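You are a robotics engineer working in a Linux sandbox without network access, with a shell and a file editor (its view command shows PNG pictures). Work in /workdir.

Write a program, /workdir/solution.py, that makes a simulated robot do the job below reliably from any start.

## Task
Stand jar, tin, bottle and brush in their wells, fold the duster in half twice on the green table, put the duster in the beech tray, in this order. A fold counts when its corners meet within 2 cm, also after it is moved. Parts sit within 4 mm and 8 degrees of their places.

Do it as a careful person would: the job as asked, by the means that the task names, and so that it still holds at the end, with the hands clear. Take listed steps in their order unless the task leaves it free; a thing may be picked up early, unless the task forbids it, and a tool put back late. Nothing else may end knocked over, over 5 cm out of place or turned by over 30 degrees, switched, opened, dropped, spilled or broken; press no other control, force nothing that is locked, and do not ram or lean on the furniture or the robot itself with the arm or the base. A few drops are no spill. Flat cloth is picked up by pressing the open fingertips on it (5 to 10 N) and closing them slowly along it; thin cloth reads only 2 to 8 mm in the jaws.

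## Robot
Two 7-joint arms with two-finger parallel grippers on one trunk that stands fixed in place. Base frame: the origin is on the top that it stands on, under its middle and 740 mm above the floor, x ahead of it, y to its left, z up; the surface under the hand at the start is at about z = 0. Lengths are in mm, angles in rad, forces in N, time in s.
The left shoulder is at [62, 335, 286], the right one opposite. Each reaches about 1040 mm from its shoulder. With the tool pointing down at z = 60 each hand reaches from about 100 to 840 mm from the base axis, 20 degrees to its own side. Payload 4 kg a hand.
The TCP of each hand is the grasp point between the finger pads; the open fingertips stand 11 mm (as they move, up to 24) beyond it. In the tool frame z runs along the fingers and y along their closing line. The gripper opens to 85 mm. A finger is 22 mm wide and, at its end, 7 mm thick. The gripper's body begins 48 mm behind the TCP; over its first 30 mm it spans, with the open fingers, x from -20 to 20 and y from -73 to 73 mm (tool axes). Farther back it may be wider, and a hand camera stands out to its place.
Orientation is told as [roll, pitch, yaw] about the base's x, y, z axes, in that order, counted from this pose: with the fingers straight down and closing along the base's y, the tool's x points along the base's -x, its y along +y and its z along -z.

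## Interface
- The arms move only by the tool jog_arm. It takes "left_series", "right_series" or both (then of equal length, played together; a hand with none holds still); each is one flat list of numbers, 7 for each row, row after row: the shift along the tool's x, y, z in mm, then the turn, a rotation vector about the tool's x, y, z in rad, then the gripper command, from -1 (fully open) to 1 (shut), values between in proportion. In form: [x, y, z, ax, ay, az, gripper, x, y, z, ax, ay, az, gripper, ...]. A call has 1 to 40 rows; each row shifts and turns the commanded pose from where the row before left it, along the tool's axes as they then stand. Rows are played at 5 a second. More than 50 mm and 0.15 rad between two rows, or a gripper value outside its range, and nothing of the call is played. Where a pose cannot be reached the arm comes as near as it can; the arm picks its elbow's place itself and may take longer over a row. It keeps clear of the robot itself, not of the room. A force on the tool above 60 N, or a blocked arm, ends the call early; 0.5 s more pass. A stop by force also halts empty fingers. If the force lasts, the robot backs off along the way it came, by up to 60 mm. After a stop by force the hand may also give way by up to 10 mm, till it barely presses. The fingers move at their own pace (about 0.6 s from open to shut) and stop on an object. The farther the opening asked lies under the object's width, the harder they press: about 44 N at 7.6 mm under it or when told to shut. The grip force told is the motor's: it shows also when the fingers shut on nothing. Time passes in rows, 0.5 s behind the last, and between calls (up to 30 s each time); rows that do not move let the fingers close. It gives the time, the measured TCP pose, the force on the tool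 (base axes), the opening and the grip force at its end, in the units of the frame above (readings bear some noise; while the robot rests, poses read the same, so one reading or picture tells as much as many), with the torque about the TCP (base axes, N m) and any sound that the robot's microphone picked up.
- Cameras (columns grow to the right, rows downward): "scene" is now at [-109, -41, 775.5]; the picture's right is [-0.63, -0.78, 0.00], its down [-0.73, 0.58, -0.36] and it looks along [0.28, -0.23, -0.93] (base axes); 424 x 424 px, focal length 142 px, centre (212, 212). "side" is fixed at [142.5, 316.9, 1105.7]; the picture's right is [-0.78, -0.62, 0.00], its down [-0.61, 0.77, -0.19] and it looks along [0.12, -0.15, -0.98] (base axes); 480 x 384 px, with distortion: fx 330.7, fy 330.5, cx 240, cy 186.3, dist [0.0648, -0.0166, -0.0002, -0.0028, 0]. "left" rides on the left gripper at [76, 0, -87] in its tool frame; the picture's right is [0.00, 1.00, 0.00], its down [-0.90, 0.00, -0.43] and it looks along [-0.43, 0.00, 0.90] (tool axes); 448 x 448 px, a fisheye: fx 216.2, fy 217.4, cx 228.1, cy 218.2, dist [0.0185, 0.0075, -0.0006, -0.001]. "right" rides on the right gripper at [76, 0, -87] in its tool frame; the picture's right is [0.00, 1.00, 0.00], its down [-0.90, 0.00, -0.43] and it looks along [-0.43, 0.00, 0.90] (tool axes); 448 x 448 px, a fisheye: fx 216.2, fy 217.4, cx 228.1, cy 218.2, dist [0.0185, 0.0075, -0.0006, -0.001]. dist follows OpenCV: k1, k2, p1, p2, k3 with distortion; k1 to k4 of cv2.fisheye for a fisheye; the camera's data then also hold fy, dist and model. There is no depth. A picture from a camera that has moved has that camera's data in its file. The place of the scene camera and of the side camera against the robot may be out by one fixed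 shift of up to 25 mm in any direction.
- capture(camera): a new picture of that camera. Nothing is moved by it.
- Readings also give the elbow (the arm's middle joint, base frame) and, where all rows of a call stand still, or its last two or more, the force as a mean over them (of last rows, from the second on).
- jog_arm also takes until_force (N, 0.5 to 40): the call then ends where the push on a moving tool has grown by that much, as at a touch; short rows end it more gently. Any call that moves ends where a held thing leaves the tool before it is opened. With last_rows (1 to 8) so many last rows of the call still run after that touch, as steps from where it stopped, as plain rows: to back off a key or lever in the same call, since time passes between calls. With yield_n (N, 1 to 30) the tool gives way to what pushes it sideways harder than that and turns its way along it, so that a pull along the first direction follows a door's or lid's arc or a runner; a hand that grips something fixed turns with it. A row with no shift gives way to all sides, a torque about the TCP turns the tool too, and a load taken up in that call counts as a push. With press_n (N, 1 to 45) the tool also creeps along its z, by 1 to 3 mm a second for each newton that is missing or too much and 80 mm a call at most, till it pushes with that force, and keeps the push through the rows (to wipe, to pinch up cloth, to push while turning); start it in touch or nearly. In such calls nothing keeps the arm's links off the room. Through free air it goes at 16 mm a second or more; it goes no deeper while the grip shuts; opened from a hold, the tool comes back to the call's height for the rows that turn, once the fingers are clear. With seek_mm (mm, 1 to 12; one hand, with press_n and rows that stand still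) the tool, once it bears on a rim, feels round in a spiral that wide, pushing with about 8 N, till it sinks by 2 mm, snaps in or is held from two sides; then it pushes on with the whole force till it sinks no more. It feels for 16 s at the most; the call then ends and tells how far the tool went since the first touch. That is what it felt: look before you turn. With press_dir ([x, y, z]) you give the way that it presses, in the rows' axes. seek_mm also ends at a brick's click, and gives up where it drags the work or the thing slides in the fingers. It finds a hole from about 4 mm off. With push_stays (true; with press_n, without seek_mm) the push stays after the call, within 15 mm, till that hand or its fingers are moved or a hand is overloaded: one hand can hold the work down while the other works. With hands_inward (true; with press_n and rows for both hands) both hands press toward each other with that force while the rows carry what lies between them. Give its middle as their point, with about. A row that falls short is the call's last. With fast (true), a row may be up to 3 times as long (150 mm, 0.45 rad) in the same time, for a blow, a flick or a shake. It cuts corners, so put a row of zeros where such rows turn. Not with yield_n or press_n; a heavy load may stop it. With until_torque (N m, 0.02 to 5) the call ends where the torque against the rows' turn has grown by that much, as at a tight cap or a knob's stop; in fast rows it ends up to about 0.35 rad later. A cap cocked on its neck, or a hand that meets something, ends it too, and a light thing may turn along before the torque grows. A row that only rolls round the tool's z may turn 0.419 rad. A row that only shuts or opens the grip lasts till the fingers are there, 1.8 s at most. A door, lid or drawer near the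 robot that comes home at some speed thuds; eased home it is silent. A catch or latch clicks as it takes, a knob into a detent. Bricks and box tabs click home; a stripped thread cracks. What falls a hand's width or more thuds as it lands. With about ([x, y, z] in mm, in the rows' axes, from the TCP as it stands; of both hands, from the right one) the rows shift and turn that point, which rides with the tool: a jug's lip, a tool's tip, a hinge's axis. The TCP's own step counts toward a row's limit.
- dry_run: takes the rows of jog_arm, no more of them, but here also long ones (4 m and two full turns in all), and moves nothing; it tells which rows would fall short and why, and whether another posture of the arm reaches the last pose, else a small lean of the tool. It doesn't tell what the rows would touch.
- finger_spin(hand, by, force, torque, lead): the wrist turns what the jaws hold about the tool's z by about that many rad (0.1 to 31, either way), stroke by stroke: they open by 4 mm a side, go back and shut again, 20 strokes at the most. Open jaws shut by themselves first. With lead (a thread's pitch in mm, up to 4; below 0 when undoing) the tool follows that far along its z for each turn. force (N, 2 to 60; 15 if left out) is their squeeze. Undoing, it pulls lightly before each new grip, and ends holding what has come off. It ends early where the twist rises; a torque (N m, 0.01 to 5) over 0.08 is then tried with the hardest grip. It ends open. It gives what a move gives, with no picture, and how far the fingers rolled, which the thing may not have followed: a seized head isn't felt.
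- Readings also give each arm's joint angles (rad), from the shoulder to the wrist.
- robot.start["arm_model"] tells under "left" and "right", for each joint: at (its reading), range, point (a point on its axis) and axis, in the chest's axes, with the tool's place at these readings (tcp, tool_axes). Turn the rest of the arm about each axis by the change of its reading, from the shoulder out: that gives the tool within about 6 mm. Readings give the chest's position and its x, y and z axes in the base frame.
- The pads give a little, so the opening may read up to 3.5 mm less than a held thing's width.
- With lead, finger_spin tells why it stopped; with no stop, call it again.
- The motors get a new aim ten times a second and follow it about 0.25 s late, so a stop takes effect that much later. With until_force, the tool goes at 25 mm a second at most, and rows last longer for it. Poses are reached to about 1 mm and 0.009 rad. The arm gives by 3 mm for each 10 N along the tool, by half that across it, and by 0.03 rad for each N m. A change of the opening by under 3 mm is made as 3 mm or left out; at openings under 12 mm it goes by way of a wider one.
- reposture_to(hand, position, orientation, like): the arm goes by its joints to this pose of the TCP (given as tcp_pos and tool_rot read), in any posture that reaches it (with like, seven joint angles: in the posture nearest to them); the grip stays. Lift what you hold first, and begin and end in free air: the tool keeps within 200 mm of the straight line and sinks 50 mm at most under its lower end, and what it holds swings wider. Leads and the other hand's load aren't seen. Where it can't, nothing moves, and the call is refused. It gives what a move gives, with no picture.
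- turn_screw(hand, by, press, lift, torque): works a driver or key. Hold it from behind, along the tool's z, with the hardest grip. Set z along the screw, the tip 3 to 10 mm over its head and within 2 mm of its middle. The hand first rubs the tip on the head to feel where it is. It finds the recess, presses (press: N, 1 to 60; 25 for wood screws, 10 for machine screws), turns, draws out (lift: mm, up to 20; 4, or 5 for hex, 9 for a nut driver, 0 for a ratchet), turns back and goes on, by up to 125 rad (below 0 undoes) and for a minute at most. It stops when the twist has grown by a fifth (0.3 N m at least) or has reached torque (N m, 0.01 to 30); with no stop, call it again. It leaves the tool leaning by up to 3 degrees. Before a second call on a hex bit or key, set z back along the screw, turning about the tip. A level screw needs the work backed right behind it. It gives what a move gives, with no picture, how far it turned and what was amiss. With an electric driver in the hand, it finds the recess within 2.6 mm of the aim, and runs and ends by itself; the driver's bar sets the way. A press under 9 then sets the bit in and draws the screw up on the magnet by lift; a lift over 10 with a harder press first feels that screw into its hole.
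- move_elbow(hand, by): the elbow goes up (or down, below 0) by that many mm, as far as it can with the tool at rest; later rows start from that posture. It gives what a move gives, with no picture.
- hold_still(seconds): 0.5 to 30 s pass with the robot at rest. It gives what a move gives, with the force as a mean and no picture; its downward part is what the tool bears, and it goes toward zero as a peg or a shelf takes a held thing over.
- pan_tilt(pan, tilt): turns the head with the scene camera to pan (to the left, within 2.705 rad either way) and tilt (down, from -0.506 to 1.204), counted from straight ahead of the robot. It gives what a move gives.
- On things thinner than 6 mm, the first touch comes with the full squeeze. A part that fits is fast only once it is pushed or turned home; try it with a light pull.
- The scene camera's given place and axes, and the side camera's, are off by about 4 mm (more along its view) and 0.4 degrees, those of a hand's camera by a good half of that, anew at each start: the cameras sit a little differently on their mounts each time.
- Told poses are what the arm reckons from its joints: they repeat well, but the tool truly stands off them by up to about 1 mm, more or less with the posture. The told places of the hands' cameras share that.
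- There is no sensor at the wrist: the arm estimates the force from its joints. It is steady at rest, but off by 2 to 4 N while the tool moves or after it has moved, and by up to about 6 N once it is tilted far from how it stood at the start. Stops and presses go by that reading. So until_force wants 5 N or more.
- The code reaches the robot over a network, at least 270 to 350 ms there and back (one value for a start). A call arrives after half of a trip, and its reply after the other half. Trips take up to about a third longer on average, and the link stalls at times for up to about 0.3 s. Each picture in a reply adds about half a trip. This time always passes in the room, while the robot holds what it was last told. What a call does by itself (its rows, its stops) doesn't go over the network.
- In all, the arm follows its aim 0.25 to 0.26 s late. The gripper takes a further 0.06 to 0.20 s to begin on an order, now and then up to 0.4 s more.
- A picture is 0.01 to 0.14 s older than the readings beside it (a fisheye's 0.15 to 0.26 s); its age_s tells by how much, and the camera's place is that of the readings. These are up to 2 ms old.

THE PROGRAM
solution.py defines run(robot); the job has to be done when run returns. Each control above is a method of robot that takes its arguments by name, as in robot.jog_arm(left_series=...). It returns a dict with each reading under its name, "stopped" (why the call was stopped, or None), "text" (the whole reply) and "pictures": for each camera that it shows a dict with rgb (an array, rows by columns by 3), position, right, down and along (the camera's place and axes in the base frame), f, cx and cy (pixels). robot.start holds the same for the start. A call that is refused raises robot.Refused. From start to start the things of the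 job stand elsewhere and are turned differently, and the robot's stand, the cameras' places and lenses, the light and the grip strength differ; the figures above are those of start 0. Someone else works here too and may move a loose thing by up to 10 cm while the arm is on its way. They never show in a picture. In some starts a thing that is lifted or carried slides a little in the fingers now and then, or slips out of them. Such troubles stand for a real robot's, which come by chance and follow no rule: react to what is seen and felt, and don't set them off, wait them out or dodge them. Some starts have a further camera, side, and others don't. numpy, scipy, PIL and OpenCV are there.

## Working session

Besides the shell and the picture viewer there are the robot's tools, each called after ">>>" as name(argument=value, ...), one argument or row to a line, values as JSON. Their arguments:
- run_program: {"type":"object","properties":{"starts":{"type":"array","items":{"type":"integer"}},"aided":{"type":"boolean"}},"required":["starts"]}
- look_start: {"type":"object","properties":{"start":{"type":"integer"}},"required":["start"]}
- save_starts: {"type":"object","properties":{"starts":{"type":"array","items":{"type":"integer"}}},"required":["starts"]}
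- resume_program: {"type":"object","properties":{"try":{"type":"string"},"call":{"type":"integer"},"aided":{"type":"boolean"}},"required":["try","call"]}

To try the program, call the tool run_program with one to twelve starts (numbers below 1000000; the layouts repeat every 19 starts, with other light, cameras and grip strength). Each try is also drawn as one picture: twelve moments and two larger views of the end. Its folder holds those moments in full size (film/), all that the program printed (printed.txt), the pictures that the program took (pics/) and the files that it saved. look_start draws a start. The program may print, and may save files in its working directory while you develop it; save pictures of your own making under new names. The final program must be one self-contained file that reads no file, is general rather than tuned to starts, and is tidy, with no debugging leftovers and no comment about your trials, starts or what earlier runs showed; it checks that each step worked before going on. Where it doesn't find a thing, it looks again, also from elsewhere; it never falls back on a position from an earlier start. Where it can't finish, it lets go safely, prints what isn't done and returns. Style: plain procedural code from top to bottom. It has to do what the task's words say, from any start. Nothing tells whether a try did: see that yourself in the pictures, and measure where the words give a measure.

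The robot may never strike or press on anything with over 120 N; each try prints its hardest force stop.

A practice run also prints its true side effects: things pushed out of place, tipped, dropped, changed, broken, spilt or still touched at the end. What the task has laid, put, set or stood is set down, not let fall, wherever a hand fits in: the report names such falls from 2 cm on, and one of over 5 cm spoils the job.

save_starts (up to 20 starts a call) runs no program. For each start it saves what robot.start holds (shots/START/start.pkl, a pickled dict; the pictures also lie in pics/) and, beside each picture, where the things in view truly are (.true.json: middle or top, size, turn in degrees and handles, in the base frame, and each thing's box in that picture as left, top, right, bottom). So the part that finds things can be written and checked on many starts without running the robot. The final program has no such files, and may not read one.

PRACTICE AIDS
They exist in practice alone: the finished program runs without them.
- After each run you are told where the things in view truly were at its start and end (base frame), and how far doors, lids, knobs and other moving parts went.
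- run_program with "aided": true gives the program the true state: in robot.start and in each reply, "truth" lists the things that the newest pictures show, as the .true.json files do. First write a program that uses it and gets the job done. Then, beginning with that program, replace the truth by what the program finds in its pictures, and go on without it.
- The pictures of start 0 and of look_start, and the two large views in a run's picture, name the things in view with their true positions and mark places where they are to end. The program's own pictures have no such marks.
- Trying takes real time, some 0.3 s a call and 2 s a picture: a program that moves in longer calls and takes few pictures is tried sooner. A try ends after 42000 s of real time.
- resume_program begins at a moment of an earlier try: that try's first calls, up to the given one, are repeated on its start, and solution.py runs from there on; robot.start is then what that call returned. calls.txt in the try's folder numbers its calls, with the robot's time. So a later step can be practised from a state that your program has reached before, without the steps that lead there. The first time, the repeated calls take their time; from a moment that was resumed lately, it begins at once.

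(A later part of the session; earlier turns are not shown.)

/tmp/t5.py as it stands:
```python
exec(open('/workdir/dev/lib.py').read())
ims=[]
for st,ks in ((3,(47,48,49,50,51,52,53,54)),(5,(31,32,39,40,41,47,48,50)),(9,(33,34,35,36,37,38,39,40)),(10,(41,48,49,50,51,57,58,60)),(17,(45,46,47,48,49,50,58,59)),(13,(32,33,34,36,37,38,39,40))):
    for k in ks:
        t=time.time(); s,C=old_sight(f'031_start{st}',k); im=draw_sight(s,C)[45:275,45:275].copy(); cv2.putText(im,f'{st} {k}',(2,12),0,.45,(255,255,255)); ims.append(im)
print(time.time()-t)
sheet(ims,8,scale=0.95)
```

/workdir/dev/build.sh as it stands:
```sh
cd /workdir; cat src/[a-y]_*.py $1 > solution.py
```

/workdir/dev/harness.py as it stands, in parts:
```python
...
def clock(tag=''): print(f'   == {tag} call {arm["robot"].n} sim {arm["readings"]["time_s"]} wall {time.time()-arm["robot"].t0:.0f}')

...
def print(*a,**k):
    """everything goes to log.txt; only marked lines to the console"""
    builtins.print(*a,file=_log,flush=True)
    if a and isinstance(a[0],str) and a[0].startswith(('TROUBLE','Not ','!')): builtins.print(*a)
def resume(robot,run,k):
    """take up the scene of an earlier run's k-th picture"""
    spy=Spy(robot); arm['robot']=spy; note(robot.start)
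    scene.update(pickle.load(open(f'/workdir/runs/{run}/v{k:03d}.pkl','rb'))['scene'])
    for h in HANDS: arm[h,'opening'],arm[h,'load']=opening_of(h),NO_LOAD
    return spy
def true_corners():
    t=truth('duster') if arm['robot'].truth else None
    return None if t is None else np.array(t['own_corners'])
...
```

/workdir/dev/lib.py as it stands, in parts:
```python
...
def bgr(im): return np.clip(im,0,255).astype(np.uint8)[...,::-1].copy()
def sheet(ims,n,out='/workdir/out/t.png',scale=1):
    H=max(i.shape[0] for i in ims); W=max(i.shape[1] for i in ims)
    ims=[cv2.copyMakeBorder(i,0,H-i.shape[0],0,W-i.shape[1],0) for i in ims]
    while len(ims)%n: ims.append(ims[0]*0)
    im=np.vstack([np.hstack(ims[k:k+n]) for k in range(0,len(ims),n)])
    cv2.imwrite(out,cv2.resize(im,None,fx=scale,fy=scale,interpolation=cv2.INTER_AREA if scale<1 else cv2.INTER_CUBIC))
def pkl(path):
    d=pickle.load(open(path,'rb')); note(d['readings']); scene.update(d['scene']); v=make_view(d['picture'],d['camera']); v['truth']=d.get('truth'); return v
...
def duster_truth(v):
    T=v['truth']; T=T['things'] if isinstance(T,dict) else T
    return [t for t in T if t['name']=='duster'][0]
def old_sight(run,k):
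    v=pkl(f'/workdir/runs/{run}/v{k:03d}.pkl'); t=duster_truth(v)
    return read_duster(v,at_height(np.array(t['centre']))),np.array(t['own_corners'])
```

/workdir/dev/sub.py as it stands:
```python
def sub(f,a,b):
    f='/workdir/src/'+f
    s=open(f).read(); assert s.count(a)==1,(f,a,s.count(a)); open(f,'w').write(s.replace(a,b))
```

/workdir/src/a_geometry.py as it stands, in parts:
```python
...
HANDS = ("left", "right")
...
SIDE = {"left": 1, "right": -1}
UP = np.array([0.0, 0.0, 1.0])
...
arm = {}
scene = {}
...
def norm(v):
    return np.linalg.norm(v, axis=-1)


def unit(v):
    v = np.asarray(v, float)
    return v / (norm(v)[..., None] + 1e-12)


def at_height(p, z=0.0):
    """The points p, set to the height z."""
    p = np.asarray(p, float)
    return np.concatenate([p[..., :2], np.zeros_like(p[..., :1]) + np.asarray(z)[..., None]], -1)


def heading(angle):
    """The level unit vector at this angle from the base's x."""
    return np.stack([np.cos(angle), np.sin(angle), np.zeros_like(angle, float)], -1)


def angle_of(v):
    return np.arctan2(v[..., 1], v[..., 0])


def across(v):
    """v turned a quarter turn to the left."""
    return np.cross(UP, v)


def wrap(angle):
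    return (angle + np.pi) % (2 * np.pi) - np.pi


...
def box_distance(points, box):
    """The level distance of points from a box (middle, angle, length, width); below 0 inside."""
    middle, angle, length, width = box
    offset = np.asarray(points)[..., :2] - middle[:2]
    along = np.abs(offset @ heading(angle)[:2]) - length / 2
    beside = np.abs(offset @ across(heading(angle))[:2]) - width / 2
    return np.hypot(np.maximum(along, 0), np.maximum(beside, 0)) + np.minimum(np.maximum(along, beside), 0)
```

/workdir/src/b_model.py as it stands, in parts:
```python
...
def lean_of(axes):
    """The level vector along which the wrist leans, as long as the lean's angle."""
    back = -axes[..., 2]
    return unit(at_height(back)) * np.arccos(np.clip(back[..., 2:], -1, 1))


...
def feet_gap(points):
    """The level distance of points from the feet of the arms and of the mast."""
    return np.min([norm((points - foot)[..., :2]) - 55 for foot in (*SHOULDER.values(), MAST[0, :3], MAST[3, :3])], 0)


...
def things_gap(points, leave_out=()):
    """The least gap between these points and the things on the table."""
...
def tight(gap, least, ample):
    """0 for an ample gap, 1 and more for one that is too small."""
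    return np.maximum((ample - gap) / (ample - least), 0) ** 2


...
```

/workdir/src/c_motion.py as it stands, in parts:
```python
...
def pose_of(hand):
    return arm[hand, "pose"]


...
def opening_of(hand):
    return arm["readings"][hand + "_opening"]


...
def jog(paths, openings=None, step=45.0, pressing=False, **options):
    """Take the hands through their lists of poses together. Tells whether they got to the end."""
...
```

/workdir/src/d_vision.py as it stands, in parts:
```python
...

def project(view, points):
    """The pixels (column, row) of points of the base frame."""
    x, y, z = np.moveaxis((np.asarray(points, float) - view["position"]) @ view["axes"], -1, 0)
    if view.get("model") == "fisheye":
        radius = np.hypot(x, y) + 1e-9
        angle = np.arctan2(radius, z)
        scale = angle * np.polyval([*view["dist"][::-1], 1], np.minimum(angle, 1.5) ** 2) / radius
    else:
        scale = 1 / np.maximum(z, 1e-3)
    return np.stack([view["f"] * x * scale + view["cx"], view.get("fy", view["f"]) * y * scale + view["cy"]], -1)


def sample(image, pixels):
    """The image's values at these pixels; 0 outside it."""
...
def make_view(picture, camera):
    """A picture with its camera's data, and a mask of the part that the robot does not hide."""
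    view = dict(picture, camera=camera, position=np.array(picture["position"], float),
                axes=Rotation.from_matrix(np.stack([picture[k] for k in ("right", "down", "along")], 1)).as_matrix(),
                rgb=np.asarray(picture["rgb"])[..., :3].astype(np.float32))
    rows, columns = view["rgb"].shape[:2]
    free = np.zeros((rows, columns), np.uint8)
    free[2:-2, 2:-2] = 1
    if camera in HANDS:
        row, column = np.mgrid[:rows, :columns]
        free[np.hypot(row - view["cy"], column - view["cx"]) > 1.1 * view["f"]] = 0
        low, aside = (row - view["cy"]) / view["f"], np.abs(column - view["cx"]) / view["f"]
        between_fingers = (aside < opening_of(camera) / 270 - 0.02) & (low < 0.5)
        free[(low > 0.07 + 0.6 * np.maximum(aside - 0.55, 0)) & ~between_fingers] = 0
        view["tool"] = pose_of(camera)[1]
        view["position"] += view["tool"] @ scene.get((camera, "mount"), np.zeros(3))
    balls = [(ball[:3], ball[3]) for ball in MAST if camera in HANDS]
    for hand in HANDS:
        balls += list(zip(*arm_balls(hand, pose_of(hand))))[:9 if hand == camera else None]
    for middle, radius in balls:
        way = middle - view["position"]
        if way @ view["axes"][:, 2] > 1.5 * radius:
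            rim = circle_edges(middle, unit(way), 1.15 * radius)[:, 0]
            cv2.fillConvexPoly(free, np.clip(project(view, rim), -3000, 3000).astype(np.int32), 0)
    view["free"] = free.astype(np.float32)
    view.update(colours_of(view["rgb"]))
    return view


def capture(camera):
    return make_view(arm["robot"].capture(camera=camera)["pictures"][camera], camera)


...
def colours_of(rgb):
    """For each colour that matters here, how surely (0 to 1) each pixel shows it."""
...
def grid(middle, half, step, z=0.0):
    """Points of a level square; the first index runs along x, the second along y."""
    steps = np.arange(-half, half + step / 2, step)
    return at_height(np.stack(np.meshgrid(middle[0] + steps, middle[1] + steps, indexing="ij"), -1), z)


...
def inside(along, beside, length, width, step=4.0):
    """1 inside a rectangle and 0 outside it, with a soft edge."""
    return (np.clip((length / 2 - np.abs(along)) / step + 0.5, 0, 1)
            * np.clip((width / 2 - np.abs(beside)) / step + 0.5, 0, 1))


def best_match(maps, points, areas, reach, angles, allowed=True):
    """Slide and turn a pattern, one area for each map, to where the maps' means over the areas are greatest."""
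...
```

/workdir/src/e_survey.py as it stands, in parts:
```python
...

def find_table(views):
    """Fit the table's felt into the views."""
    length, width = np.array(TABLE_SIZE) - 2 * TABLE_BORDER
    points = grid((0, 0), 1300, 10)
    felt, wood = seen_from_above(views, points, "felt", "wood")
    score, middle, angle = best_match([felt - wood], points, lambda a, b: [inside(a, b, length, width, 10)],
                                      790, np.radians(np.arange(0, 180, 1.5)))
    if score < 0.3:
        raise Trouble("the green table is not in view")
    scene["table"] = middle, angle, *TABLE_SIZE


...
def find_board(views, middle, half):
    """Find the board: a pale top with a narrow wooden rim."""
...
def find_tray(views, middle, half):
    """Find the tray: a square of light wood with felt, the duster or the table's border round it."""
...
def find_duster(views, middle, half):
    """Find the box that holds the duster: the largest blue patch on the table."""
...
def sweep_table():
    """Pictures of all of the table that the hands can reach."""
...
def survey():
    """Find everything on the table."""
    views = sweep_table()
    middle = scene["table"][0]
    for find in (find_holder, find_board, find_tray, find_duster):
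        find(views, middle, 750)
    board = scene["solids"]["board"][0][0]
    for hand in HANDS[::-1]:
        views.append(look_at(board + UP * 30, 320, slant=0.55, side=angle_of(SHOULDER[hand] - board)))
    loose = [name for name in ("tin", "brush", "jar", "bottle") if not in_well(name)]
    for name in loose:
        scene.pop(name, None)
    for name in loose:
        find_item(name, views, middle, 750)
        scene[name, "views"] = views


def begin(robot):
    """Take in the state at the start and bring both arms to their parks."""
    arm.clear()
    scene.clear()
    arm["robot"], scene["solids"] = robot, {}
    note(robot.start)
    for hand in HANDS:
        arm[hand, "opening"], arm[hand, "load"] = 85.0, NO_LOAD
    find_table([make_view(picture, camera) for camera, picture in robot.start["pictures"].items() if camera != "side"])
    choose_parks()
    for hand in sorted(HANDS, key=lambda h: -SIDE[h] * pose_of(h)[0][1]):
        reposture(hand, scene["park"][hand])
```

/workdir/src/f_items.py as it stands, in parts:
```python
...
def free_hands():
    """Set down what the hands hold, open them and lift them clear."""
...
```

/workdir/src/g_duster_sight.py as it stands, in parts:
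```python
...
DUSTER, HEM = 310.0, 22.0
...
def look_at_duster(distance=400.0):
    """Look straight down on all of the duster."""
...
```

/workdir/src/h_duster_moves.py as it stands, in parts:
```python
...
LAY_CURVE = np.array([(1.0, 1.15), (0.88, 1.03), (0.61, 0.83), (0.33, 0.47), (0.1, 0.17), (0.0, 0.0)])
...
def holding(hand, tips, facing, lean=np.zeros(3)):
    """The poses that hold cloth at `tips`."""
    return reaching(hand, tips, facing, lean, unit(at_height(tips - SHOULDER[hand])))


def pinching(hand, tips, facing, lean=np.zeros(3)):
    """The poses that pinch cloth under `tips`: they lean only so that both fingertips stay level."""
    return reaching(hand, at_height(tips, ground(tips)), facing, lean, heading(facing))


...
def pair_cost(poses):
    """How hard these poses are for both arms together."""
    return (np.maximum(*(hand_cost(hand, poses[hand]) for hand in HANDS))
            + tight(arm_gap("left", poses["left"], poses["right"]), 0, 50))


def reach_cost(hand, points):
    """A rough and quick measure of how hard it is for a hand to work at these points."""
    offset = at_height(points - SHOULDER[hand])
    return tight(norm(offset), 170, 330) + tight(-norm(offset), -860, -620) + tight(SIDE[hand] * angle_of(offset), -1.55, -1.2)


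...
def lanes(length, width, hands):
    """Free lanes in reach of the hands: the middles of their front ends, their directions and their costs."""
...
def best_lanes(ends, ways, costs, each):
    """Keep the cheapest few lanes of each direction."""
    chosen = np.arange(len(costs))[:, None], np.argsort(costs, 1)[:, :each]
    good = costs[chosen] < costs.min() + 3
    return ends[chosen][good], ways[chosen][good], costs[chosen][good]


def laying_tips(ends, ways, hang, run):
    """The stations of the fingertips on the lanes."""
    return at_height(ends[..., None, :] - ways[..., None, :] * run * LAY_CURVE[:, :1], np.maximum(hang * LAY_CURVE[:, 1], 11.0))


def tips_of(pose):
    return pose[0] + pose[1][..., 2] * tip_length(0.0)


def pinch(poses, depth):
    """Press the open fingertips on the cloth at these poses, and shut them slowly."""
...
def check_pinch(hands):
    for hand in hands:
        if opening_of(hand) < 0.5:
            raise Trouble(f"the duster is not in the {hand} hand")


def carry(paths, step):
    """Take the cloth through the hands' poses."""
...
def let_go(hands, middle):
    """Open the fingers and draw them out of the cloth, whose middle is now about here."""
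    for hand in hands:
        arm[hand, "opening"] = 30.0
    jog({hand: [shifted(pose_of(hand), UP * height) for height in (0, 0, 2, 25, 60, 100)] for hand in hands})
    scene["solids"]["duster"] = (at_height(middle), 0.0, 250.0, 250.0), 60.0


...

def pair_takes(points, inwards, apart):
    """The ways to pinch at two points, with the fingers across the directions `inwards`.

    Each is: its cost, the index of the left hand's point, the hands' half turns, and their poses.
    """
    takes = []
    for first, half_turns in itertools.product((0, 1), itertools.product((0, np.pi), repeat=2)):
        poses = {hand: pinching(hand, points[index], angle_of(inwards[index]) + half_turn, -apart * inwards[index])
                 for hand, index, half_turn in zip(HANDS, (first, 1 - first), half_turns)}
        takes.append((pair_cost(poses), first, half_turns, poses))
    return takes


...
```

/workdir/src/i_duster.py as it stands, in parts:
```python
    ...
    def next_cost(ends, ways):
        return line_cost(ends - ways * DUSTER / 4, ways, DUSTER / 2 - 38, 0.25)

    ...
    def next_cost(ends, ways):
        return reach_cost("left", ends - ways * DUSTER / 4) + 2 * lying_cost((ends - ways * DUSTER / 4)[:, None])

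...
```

```bash
cd /workdir; cat > /tmp/e.py <<'E'
exec(open('/workdir/dev/sub.py').read())
sub('d_vision.py','''    view.update(colours_of(view["rgb"]))
''','''    if "table" in scene:
        balance_colours(view)
    view.update(colours_of(view["rgb"]))
''')
sub('d_vision.py','''def capture(camera)''','''def balance_colours(view):
    """Take the camera's colour cast out of a view, going by the felt."""
    points = grid(scene["table"][0], 750, 10).reshape(-1, 3)
    points = points[(box_distance(points, scene["table"]) < -50) & (unit(points - view["position"])[:, 2] < -0.6)]
    pixels = project(view, points)
    logs = np.log(sample(view["rgb"], pixels[sample(view["free"], pixels) > 0.9]) + 6)
    casts = logs - logs[:, 1:2] - FELT_COLOUR
    casts = casts[norm(casts) < 0.25]
    if len(casts) > 400:
        scene[view["camera"], "cast"] = np.median(casts, 0)
    view["rgb"] = np.maximum((view["rgb"] + 6) * np.exp(-scene.get((view["camera"], "cast"), 0.0)) - 6, 0).astype(np.float32)


def capture(camera)''')
sub('d_vision.py','''def project(view, points):''','''# The felt's red, green and blue against its green, as logarithms.
FELT_COLOUR = np.array([-0.245, 0.0, -0.175])


def project(view, points):''')
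sub('e_survey.py','''def find_table(views):''','''def find_table(views, angles):''')
sub('e_survey.py','''    score, middle, angle = best_match([felt - wood], points, lambda a, b: [inside(a, b, length, width, 10)],
                                      790, np.radians(np.arange(0, 180, 1.5)))''','''    score, middle, angle = best_match([felt - wood], points, lambda a, b: [inside(a, b, length, width, 10)], 790, angles)''')
sub('e_survey.py','''    find_table([make_view(picture, camera) for camera, picture in robot.start["pictures"].items() if camera != "side"])
''','''    views = [make_view(picture, camera) for camera, picture in robot.start["pictures"].items() if camera != "side"]
    find_table(views, np.radians(np.arange(0, 180, 1.5)))
''')
sub('e_survey.py','''    views = sweep_table()
    middle = scene["table"][0]
''','''    views = sweep_table()
    find_table(views, scene["table"][1] + np.radians(np.arange(-3, 3.1, 0.75)))
    middle = scene["table"][0]
''')
E
python3 /tmp/e.py; grep -n "def sample" -A8 src/d_vision.py | head -3; cat > /tmp/a.py <<'E'
exec(open('/workdir/dev/lib.py').read())
from lay import true_scene
for run in sorted(glob.glob('/workdir/runs/031_*'))+sorted(glob.glob('/workdir/runs/027_*')):
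    scene.clear(); st=int(run.split('start')[1])
    vs=[pkl(f'{run}/v{k:03d}.pkl') for k in range(1,6)]
    t0=scene['table']; t=time.time()
    find_table(vs,scene["table"][1] + np.radians(np.arange(-3, 3.1, 0.75))); t1=scene['table']; t=time.time()-t
    _k=keep_box
    sc=[]
    def keep_box(name,match,size,height,least): sc.append(match[0]); _k(name,match,size,height,0)
    find_tray(vs,scene['table'][0],750); find_board(vs,scene['table'][0],750); keep_box=_k
    b=scene['solids']['tray'][0]
    print(st,np.round(sc,2),b[0][:2].round(),round(np.degrees(b[1])),'table',t0[0][:2],t1[0][:2],round(np.degrees(t0[1]),1),round(np.degrees(t1[1]),1),round(t,1))
E
python3 /tmp/a.py; sed -n 1,30p dev/lay.py
```

```text
21:def sample(image, pixels):
22-    """The image's values at these pixels; 0 outside it."""
23-    flat = np.clip(pixels, -9, 9999).reshape(-1, 2).astype(np.float32)
0 [0.71 0.69] [645. 353.] 64 table [ 80. 130.] [ 90. 140.] 45.0 45.0 0.1
1 [0.7  0.67] [454. 308.] 8 table [ 220. -190.] [ 220. -190.] 90.0 90.0 0.1
10 [0.71 0.65] [413. 693.] 74 table [170. 210.] [170. 210.] 90.0 90.0 0.1
11 [0.77 0.65] [387. 800.] 2 table [100. 260.] [120. 260.] 90.0 90.0 0.1
13 [0.79 0.73] [324. 610.] 2 table [ 70. 170.] [ 60. 160.] 90.0 90.0 0.1
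14 [0.7  0.64] [254. 717.] 80 table [ 10. 220.] [ 20. 210.] 90.0 90.0 0.1
17 [0.69 0.65] [392. 767.] 88 table [160. 260.] [170. 260.] 90.0 90.0 0.1
2 [0.72 0.6 ] [422. 536.] 80 table [160. 110.] [170. 110.] 90.0 90.0 0.1
3 [0.72 0.65] [369. 723.] 18 table [120. 210.] [120. 210.] 90.0 90.0 0.1
5 [0.74 0.67] [392. 717.] 2 table [160. 210.] [170. 210.] 90.0 90.0 0.1
7 [0.72 0.67] [275. 560.] 0 table [ 20. 110.] [ 20. 110.] 90.0 90.0 0.1
9 [0.68 0.64] [743. 387.] 44 table [230. 210.] [230. 210.] 45.0 45.0 0.1
20 [0.72 0.69] [456. 302.] 8 table [ 220. -200.] [ 210. -190.] 90.0 90.0 0.1
21 [0.71 0.56] [416. 536.] 78 table [170. 110.] [170. 110.] 90.0 90.0 0.1
24 [0.71 0.67] [398. 720.] 2 table [160. 210.] [170. 210.] 90.0 90.0 0.1
25 [0.75 0.65] [433. 586.] 0 table [200.  10.] [220.  10.] 90.0 90.0 0.1
28 [0.68 0.64] [737. 381.] 44 table [220. 200.] [230. 210.] 45.0 45.0 0.1
30 [0.77 0.65] [387. 800.] 2 table [120. 260.] [120. 260.] 90.0 90.0 0.1
33 [0.73 0.66] [257. 723.] 80 table [ 10. 220.] [ 20. 210.] 90.0 90.0 0.1
34 [0.77 0.64] [639. 314.] 42 table [ 90. 150.] [ 90. 140.] 45.0 45.8 0.1
35 [0.74 0.63] [767. 366.] 50 table [190. 170.] [200. 180.] 45.0 45.8 0.1
36 [0.69 0.66] [397. 764.] 86 table [170. 260.] [160. 260.] 90.0 90.0 0.1
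37 [0.69 0.65] [398. 694.] 86 table [170. 160.] [170. 160.] 90.0 90.0 0.1
50 [0.74 0.61] [381. 753.] 88 table [110. 210.] [120. 210.] 90.0 90.0 0.1
exec(open('/workdir/dev/lib.py').read())
from layouts import rect
def true_scene(i):
    T=load(i); S={}
    def yaw(t): return math.radians([v for k,v in t.items() if 'deg' in k or 'turn' in k or 'yaw' in k][0])
    t=T['green table_top']; scene['table']=at_height(np.array(t['top'],float)),yaw(t),*TABLE_SIZE
    for n,k,size,h in(('holder','oak holder',HOLDER_SIZE,HOLDER_TOP),('board','polish board',BOARD_SIZE,BOARD_TOP),('tray','beech tray',TRAY_SIZE,TRAY_TOP)):
        t=T.get(k) or T[k+'_top']; S[n]=(at_height(np.array(t.get('centre') or t['top'],float)),yaw(t),*size),h
    scene['solids']=S
    for n in BANDS: keep_item(n,well_of(n),UP)
    choose_parks()
    return T
def plot(k=0.22):
    im=np.zeros((int(1500*k),int(1900*k),3),np.uint8)
    P=lambda p:(int((1100-p[1])*k),int((1000-p[0])*k))
    def box(b,c): cv2.polylines(im,[np.array([P(q) for q in rect(b[0],b[2:],math.degrees(b[1]))])],True,c,1)
    box(scene['table'],(0,160,0))
    for n,(b,h) in scene['solids'].items(): box(b,(0,200,255) if n!='board' else (180,180,180))
    for f in (*SHOULDER.values(),(0,0)): cv2.circle(im,P(f),int(50*k),(255,255,255),-1)
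    return im,P,box
```

```bash
cd /workdir; cat /tmp/t4.py; cp /tmp/t4.py /tmp/t5.py dev/; time python3 /tmp/t4.py 2>&1 | tail -22 | cut -c1-200
```

```text
exec(open('/workdir/dev/lay.py').read())
ims=[]
for i in [int(a) for a in sys.argv[1:]]:
    T=true_scene(i); t=time.time(); im,P,box=plot(0.26)
    scene['solids']['duster']=(np.array([0,0,0.]),0,1,1),60
    # a start: the best hang lane
    hang=412
    ends,ways,costs=lanes(hang+20,190,['left'])
    waists = [ends - ways * 0.6 * hang + across(ways) * aside for aside in (-100, 100)]
    costs = costs + sum(reach_cost(each, waist) for each in HANDS for waist in waists) / 2
    ends, ways, costs = best_lanes(ends, ways, costs + reach_cost('left', ends) + reach_cost('left', ends - ways * hang), 4)
    k=np.argmin(costs); e,w=ends[k],ways[k]; out=[costs[k]]
    box((e-w*hang/2,angle_of(w),hang,190),(120,60,60))
    ps=[]
    for sg in (1,-1):
        a=e-w*370; u=unit(w+across(w)*0.6*sg); b=a+u*200
        ps.append(plan_pair((a,b),(u,-u),-across(u)*sg,266,278,370,0.,next_fold_cost))
    out+=[q['cost'] for q in ps]; p=min(ps,key=lambda q:q['cost'])
    def show(p,L,W,c):
        box((p['middle'],angle_of(p['way']),L,W),c)
        for h,cc in zip(HANDS,((0,0,255),(0,255,0))): cv2.circle(im,P(tips_of(p['paths'][h])[-1]),3,cc,-1)
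    if np.isfinite(p['cost']):
        show(p,310,310,(255,100,0)); w=p['way']
        sq=np.array([p['middle']+133*(w*s+across(w)*r) for s,r in((1,1),(-1,1),(-1,-1),(1,-1))])
        p=plan_first_fold(sq); out.append(p['cost'])
    if np.isfinite(p['cost']):
        show(p,155,310,(255,255,0)); w=p['way']
        p=plan_second_fold(p['middle']-w*59,p['middle']+w*59); out.append(p['cost'])
    if np.isfinite(p['cost']): show(p,155,155,(255,0,255))
    print(i,np.round(out,2),round(time.time()-t),flush=True); cv2.putText(im,str(i),(5,15),0,.6,(255,255,255)); ims.append(im[40:330])
sheet(ims,3)
Traceback (most recent call last):
  File "/tmp/t4.py", line 31, in <module>
    sheet(ims,3)
    ~~~~~^^^^^^^
  File "<string>", line 10, in sheet
ValueError: max() iterable argument is empty
real	0m0.549s
user	0m0.667s
sys	0m0.067s
```

View /workdir/out/t.png

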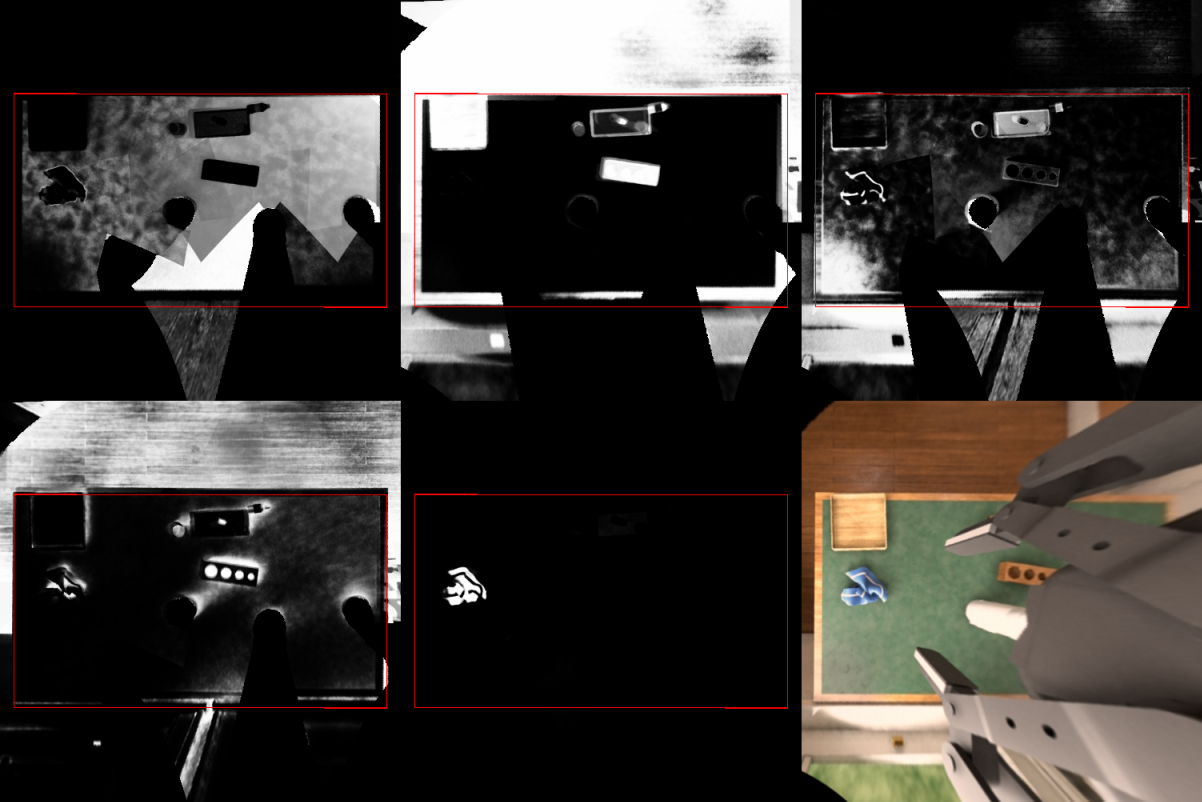

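```bash
cd /workdir; sed -i 's/sheet(ims,3)/sheet(ims,4,scale=0.9)/' dev/t4.py; time python3 dev/t4.py $(seq 0 18) 2>&1 | tail -22 | cut -c1-200
```

```text
0 [0.16 1.61 1.02 0.27 0.22] 8
1 [0.06 0.39 0.63 0.06 0.05] 10
2 [0.7   inf 0.7  0.36 0.54] 8
3 [0.52 1.47 1.15 0.16 0.18] 10
4 [0.71 3.17 3.07 2.2  1.35] 10
5 [0.55 0.77 1.04 0.15 0.67] 11
6 [0.68 0.58 0.72 0.49 1.94] 11
7 [0.72 3.1  4.33 1.38 1.37] 9
8 [0.59 1.43 1.4  0.16 0.18] 10
9 [0.24 0.4  0.31 0.16 0.19] 10
10 [0.4  0.41 1.44 0.08 0.16] 10
11 [0.27 1.51 1.11 0.16 0.09] 11
12 [0.51 1.64 1.4  0.23 0.43] 10
13 [0.72 3.02 3.03 0.57 0.89] 10
14 [0.72 4.12 4.6  1.47 0.43] 10
15 [0.13 1.19 0.8  0.21 0.16] 8
16 [0.33 1.59 0.43 0.95 0.72] 8
17 [0.26 0.83 0.6  0.06 0.06] 10
18 [0.7  2.46 0.78 0.2  1.06] 10
real	3m6.772s
user	2m59.206s
sys	0m4.718s
```

View /workdir/out/t.png

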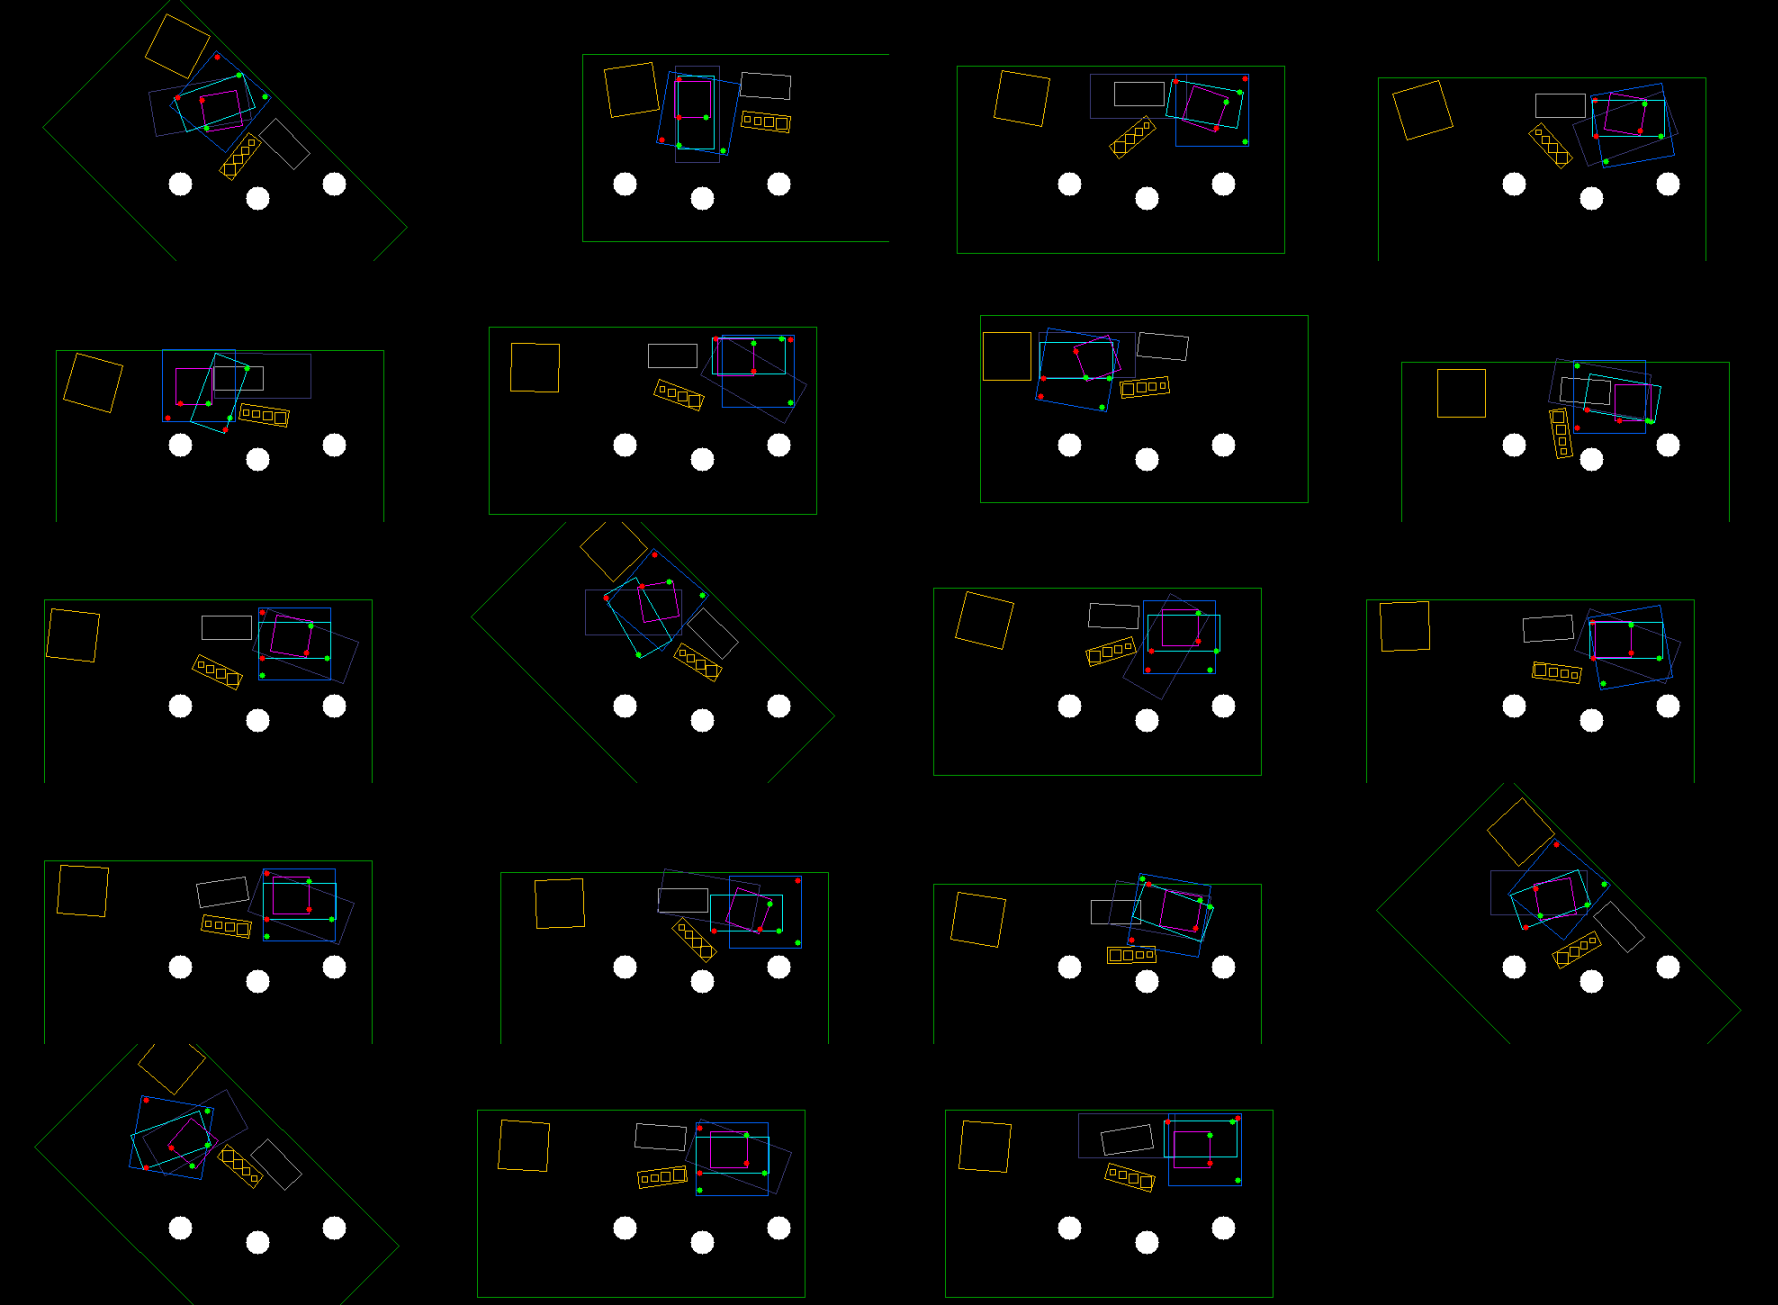

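```bash
cd /workdir; cat > /tmp/a.py <<'E'
exec(open('/workdir/dev/lib.py').read())
ims=[]
for st,ks in ((1,(77,78,79)),(9,(39,40,41))):
    for k in ks:
        v=pkl(f'/workdir/runs/031_start{st}/v{k:03d}.pkl'); t=duster_truth(v); C=np.array(t['own_corners']); c=np.array(t['centre'])
        half=230 if k==ks[0] else 190 if k==ks[1] else 130
        P=grid(c,half,half/250,3); im=bgr(sample(v['rgb'],project(v,P))[::-1,::-1])
        for i,q in enumerate(C):
            p=tuple(int(x) for x in (P[-1,-1]-q)[1::-1]/(half/250)); cv2.circle(im,p,3,(255,0,255),-1); cv2.putText(im,f'{i} z{q[2]:.0f}',p,0,.4,(0,255,255))
        ims.append(im)
print({a:b for a,b in t.items()})
sheet(ims,3)
E
python3 /tmp/a.py; grep -n "pair\|^half\|square" runs/031_start1/log.txt | tail -4;  grep -n "pair\|^half\|square" runs/031_start9/log.txt | tail -4
```

```text
{'name': 'duster', 'centre': [504.0, 194.0, 6.0], 'corners': [[604.0, 153.0, 14.0], [544.0, 296.0, 16.0], [399.0, 235.0, 19.0], [461.0, 95.0, 7.0]], 'top_z': 28.0, 'own_corners': [[485.0, 96.0, 2.0], [461.0, 95.0, 7.0], [462.0, 97.0, 1.0], [464.0, 127.0, 4.0]], 'lies_open': 0.26}
116:square [261. 263. 261. 258.] [366. 372.]
119:pair 0.06 [[453.0, -12.0, 0.0], [187.0, 44.0, 0.0]] -> [[506.0, 100.0, 11.0], [234.0, 100.0, 11.0]] [0. 1. 0.]
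126:half 265 [135.2 132.8 134.1] [26.9 29.2 27.4] [[156.8000030517578, 159.6999969482422], [155.6999969482422, 158.39999389648438]]
127:pair 0.06 [[372.0, 94.0, 0.0], [372.0, -17.0, 0.0]] -> [[350.0, 96.0, 11.0], [350.0, -16.0, 11.0]] [-1.  0.  0.]
104:square [262. 263. 262. 265.] [376. 367.]
107:pair 0.1 [[587.0, 298.0, 0.0], [409.0, 89.0, 0.0]] -> [[519.0, 409.0, 11.0], [281.0, 271.0, 11.0]] [-0.5   0.87  0.  ]
114:half 265 [132.4 131.7 132.9] [23.3 25.7 23.7] [[163.3000030517578, 156.6999969482422], [161.1999969482422, 154.10000610351562]]
115:pair 0.19 [[403.0, 333.0, 0.0], [459.0, 236.0, 0.0]] -> [[541.0, 273.0, 11.0], [579.0, 167.0, 11.0]] [0.94 0.34 0.  ]
```

View /workdir/out/t.png

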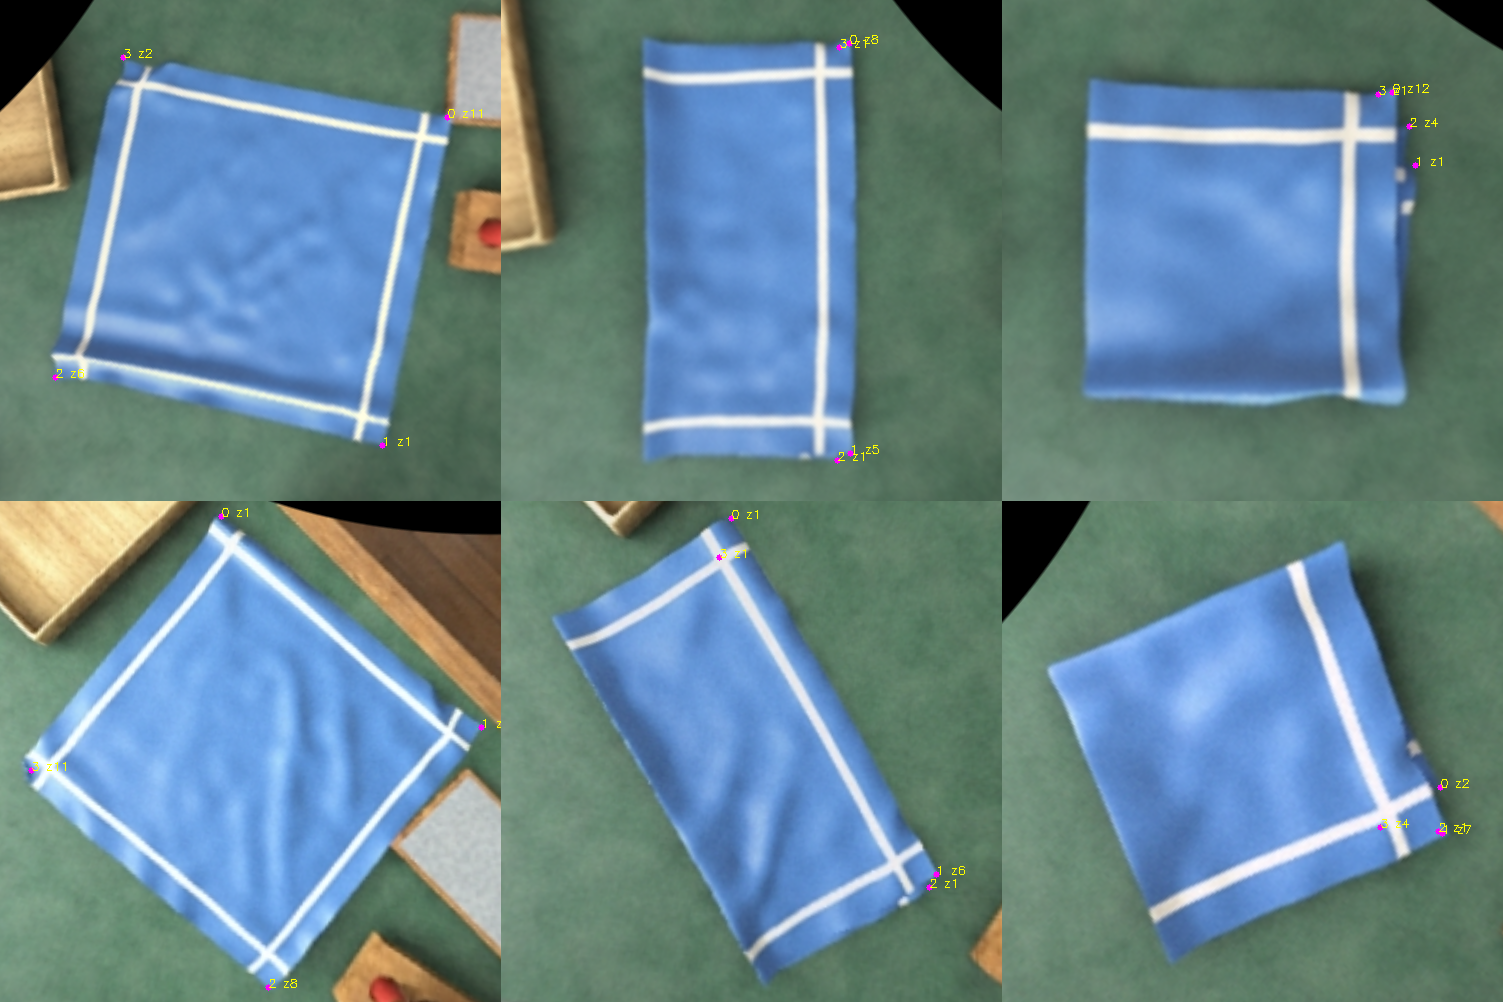

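```bash
cd /workdir; for s in 9:39 1:77 10:60 3:62 1:78 1:79 9:41; do st=${s%:*}; k=${s#*:}; echo $s $(grep capture runs/031_start$st/calls.txt | sed -n ${k}p); done; cat dev/e18.py | head -40
```

```text
9:39 187 605.9 s capture
1:77 281 791.7 s capture
10:60 285 865.6 s capture
3:62 301 914.7 s capture
1:78 295 837.9 s capture
1:79 307 880.5 s capture
9:41 214 699.6 s capture
def run(robot):
    init(robot)
    def camlook(h,pos,target,up=(0,0,1)):
        p,R=looking(np.array(pos,float),target,up); settle(h,p,R); show(h); return snap(h)
    settle('left',[450,150,250],down(np.pi))
    for k,(yaw,w) in enumerate(((np.pi,85),(np.pi,40),(np.pi/2,40),(np.pi/2,85))):
        travel('left',[450,150,250],down(yaw),grip=gcmd(w)); grip('left',gcmd(w),3)
        if k==0: camlook('right',[450,-130,350],[450,150,350],up=(0,0,-1))
        snap('right',f'g{k}'); show('left')
    # self-collision limits
    travel('left',[450,200,150],down(-np.pi/2),grip=1)
    settle('right',[450,-200,150],down(np.pi/2))
    for yl,yr in((-1,1),(-1,-1),(1,-1),(2,2)):
        travel('left',[450,200,150],down(yl*np.pi/2)); travel('right',[450,-200,150],down(yr*np.pi/2))
        P={h:[(np.array([450,s*(d/2),150.]),pose(h)[1]) for d in range(300,90,-10)] for h,s in(('left',1),('right',-1))}
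        r=call('dry_run',**{h+'_series':rows_for(h,P[h],[1]*21) for h in P}); print(yl,yr,r['text'][:600]); print({k:v for k,v in r.items() if k!='text'})
```

```bash
cd /workdir; cat > /tmp/e.py <<'E'
exec(open('/workdir/dev/sub.py').read())
s=open('src/h_duster_moves.py').read()
s=s[:s.index('def pair_takes')]+'''def pair_takes(points, inwards, style):
    """The ways to pinch at two points, from which the directions `inwards` lead toward each other.

    Each is: its cost, the index of the left hand's point, the hands' spins against those directions, and their poses.
    """
    takes = []
    for first, spins in itertools.product((0, 1), itertools.product(style["spins"], repeat=2)):
        poses = {hand: pinching(hand, points[index], angle_of(inwards[index]) + spin, -style["apart"] * inwards[index])
                 for hand, index, spin in zip(HANDS, (first, 1 - first), spins)}
        takes.append((pair_cost(poses), first, spins, poses))
    return takes


def line_cost(middles, ways, style):
    """How hard it is to pinch at both ends of these lines."""
    points = middles - ways * style["span"] / 2, middles + ways * style["span"] / 2
    return np.min([take[0] for take in pair_takes(points, (ways, -ways), style)], 0)


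def plan_pair(points, inwards, body, style, next_cost):
    """Plan to lift the cloth at two points, stretch it and lay it on a lane.

    If `body` is given, the cloth is to trail on that side of the points.
    """
    span, hang, run = style["span"], style["hang"], style["run"]
    takes = sorted(pair_takes(points, inwards, style), key=lambda take: take[0])
    best = {"cost": np.inf}
    if takes[0][0] > 3:
        return best
    ends, ways, costs = lanes(max(0.88 * run, hang), span + 2 * HEM, HANDS)
    for back in (0, 0.88 * run):
        sides = [ends - ways * back + across(ways) * sign * span / 2 for sign in (1, -1)]
        costs = costs + np.minimum(*(reach_cost("left", a) + reach_cost("right", b) for a, b in (sides, sides[::-1]))) / 2
    ends, ways, costs = best_lanes(ends, ways, costs + norm(ends - np.mean(points, 0)) / 3000, 4)
    costs = costs + next_cost(ends, ways)
    lay = laying_tips(ends, ways, hang, run)
    shares = np.linspace(0, 1, 6)[:-1, None]
    trail = -ways[:, None] * style["trail"] * np.r_[0 * shares, 1 - LAY_CURVE[:, :1]]
    for take_cost, first, spins, poses in takes[:4]:
        line = unit(points[first] - points[1 - first])
        for sign in (1, -1) if body is None else (np.sign(across(line) @ body),):
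            if take_cost + costs.min() > best["cost"]:
                break
            top = at_height(np.mean(points, 0) + (0 if body is None else unit(body) * hang / 3), lay[0, 0, 2])
            arch = UP * 90 * (norm(lay[:, :1] - top) > 250)[..., None] * (shares > 0)
            middles = np.concatenate([top + (lay[:, :1] - top) * shares + arch, lay], 1)
            swings = wrap(angle_of(across(ways) * sign) - angle_of(line))[:, None] * np.r_[shares[:, 0], np.ones(len(LAY_CURVE))]
            lines = heading(angle_of(line) + swings)
            paths = {hand: holding(hand, middles + lines * SIDE[hand] * span / 2, angle_of(-lines * SIDE[hand]) + spin,
                                   lines * SIDE[hand] * style["apart"] + trail) for hand, spin in zip(HANDS, spins)}
            hem = (middles - UP * hang)[:, :5, None] + lines[:, :5, None] * np.linspace(-0.6, 0.6, 7)[:, None] * span
            total = (take_cost + costs + pair_cost(paths).max(-1) + 0.05 * np.abs(swings[:, -1])
                     + sum(np.sum((lean_of(path[1][:, -1]) - trail[:, -1]) * ways, -1) ** 2 for path in paths.values())
                     + np.max(tight(things_gap(hem, ("duster", "board", "tray")), 0, 25) + tight(feet_gap(hem).min(-1), -10, 30), -1))
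            index = np.argmin(total)
            if total[index] < best["cost"]:
                best = dict(style, cost=total[index], take=poses, middle=ends[index] - ways[index] * hang / 2, way=ways[index],
                            lines=lines[index], paths={hand: (path[0][index], path[1][index]) for hand, path in paths.items()})
    return best


def span_of(poses):
    return norm(tips_of(poses["left"]) - tips_of(poses["right"]))


def lift_and_lay(plan):
    """Pinch with both hands, lift the cloth until it hangs, stretch it until it is taut, and lay it on its lane."""
    def stations(first, last, span):
        slack = plan["lines"][first:last] * (plan["span"] - span) / 2
        return {hand: (path[0][first:last] - SIDE[hand] * slack, path[1][first:last]) for hand, path in plan["paths"].items()}

    print("pair", round(plan["cost"], 2), [tips_of(plan["take"][hand]).round().tolist() for hand in HANDS], "->",  # DEBUG
          [tips_of(plan["paths"][hand])[-1].round().tolist() for hand in HANDS], plan["way"].round(2))  # DEBUG
    pinch(plan["take"], plan["depth"])
    span = min(span_of(plan["take"]) - plan.get("slack", 0), plan["span"])
    carry(stations(0, 1, span), 30)
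    if span < plan["span"] - 5:
        print("before", [arm["readings"][hand + "_contact_force"] for hand in HANDS], round(span))  # DEBUG
        jog({hand: list(zip(*path)) for hand, path in stations(0, 1, plan["span"]).items()}, until_force=5)
        span = span_of({hand: pose_of(hand) for hand in HANDS})
        print("taut", [arm["readings"][hand + "_contact_force"] for hand in HANDS], round(span), [opening_of(hand) for hand in HANDS])  # DEBUG
        span = min(span, plan.get("most", 999))  # DEBUG
        check_pinch(HANDS)
    carry(stations(1, 6, span), 30)
    carry(stations(6, None, span), 22)
    let_go(HANDS, plan["middle"])
'''
open('src/h_duster_moves.py','w').write(s)
E
python3 /tmp/e.py; cat > dev/x6.py <<'E'
def run(robot):
    st={605:(9,39),791:(1,77),865:(10,60),914:(3,62)}[min((605,791,865,914),key=lambda t:abs(t-robot.start['time_s']))]
    spy=resume(robot,f'031_start{st[0]}',st[1]); spy.quiet=True
    A=(0,np.pi); Q=(np.pi/2,-np.pi/2)
    variants=[('B',A,22,22,0.5),('C',Q,12,26,0.0),('A',A,22,22,0.0),('D',A,14,16,0.3),('E',Q,12,26,0.4),('F',A,14,16,0.0)]
    sight=look_at_duster()
    for n,(name,spins,inset,side,trail) in enumerate(variants*2):
        try:
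            C=true_corners()*[1,1,0]; plans=[]
            for i in range(4):
                a,b,c,d=C[i],C[(i+1)%4],C[(i+2)%4],C[(i+3)%4]
                u=unit(b-a); v=across(u)*np.sign(across(u)@((c+d)/2-a))
                style=dict(span=310-2*side+(40 if n<2 else 0),most=310-2*side,slack=60*(n<2),hang=310-inset-10,run=370,apart=0.,trail=trail,spins=spins,depth=1.0)
                p=plan_pair((a+u*side+v*inset,b-u*side+v*inset),(u,-u),v,style,lambda e,w:np.minimum(*(line_cost(e-w*k,across(w),dict(style,span=266)) for k in (0,266))))
                plans.append(dict(p,cost=p['cost']+abs(norm(b-a)-310)/10,i=i))
            p=min(plans,key=lambda p:p['cost']); lift_and_lay(p)
            sight=look_at_duster(); C=true_corners(); i=p['i']; C=np.roll(C,-i,0); w=p['way']
            print('!',name,f'v{spy.k}','lean',[round(float(-lean_of(p['paths'][h][1][-1])@w),1) for h in HANDS],'lead,side,trail,side',norm(C-np.roll(C,-1,0)).round(),'z',C[:,2],'crosses',len(sight['crosses']),'area',round(sight['area'],2))
        except Trouble as t: print('TROUBLE',t); free_hands(); find_duster(sweep_table(), scene["table"][0], 750); look_at_duster()
    clock('end')
E
sh dev/build.sh "dev/harness.py dev/x6.py"; python3 -c "import solution"
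```

```text
(no output)
```

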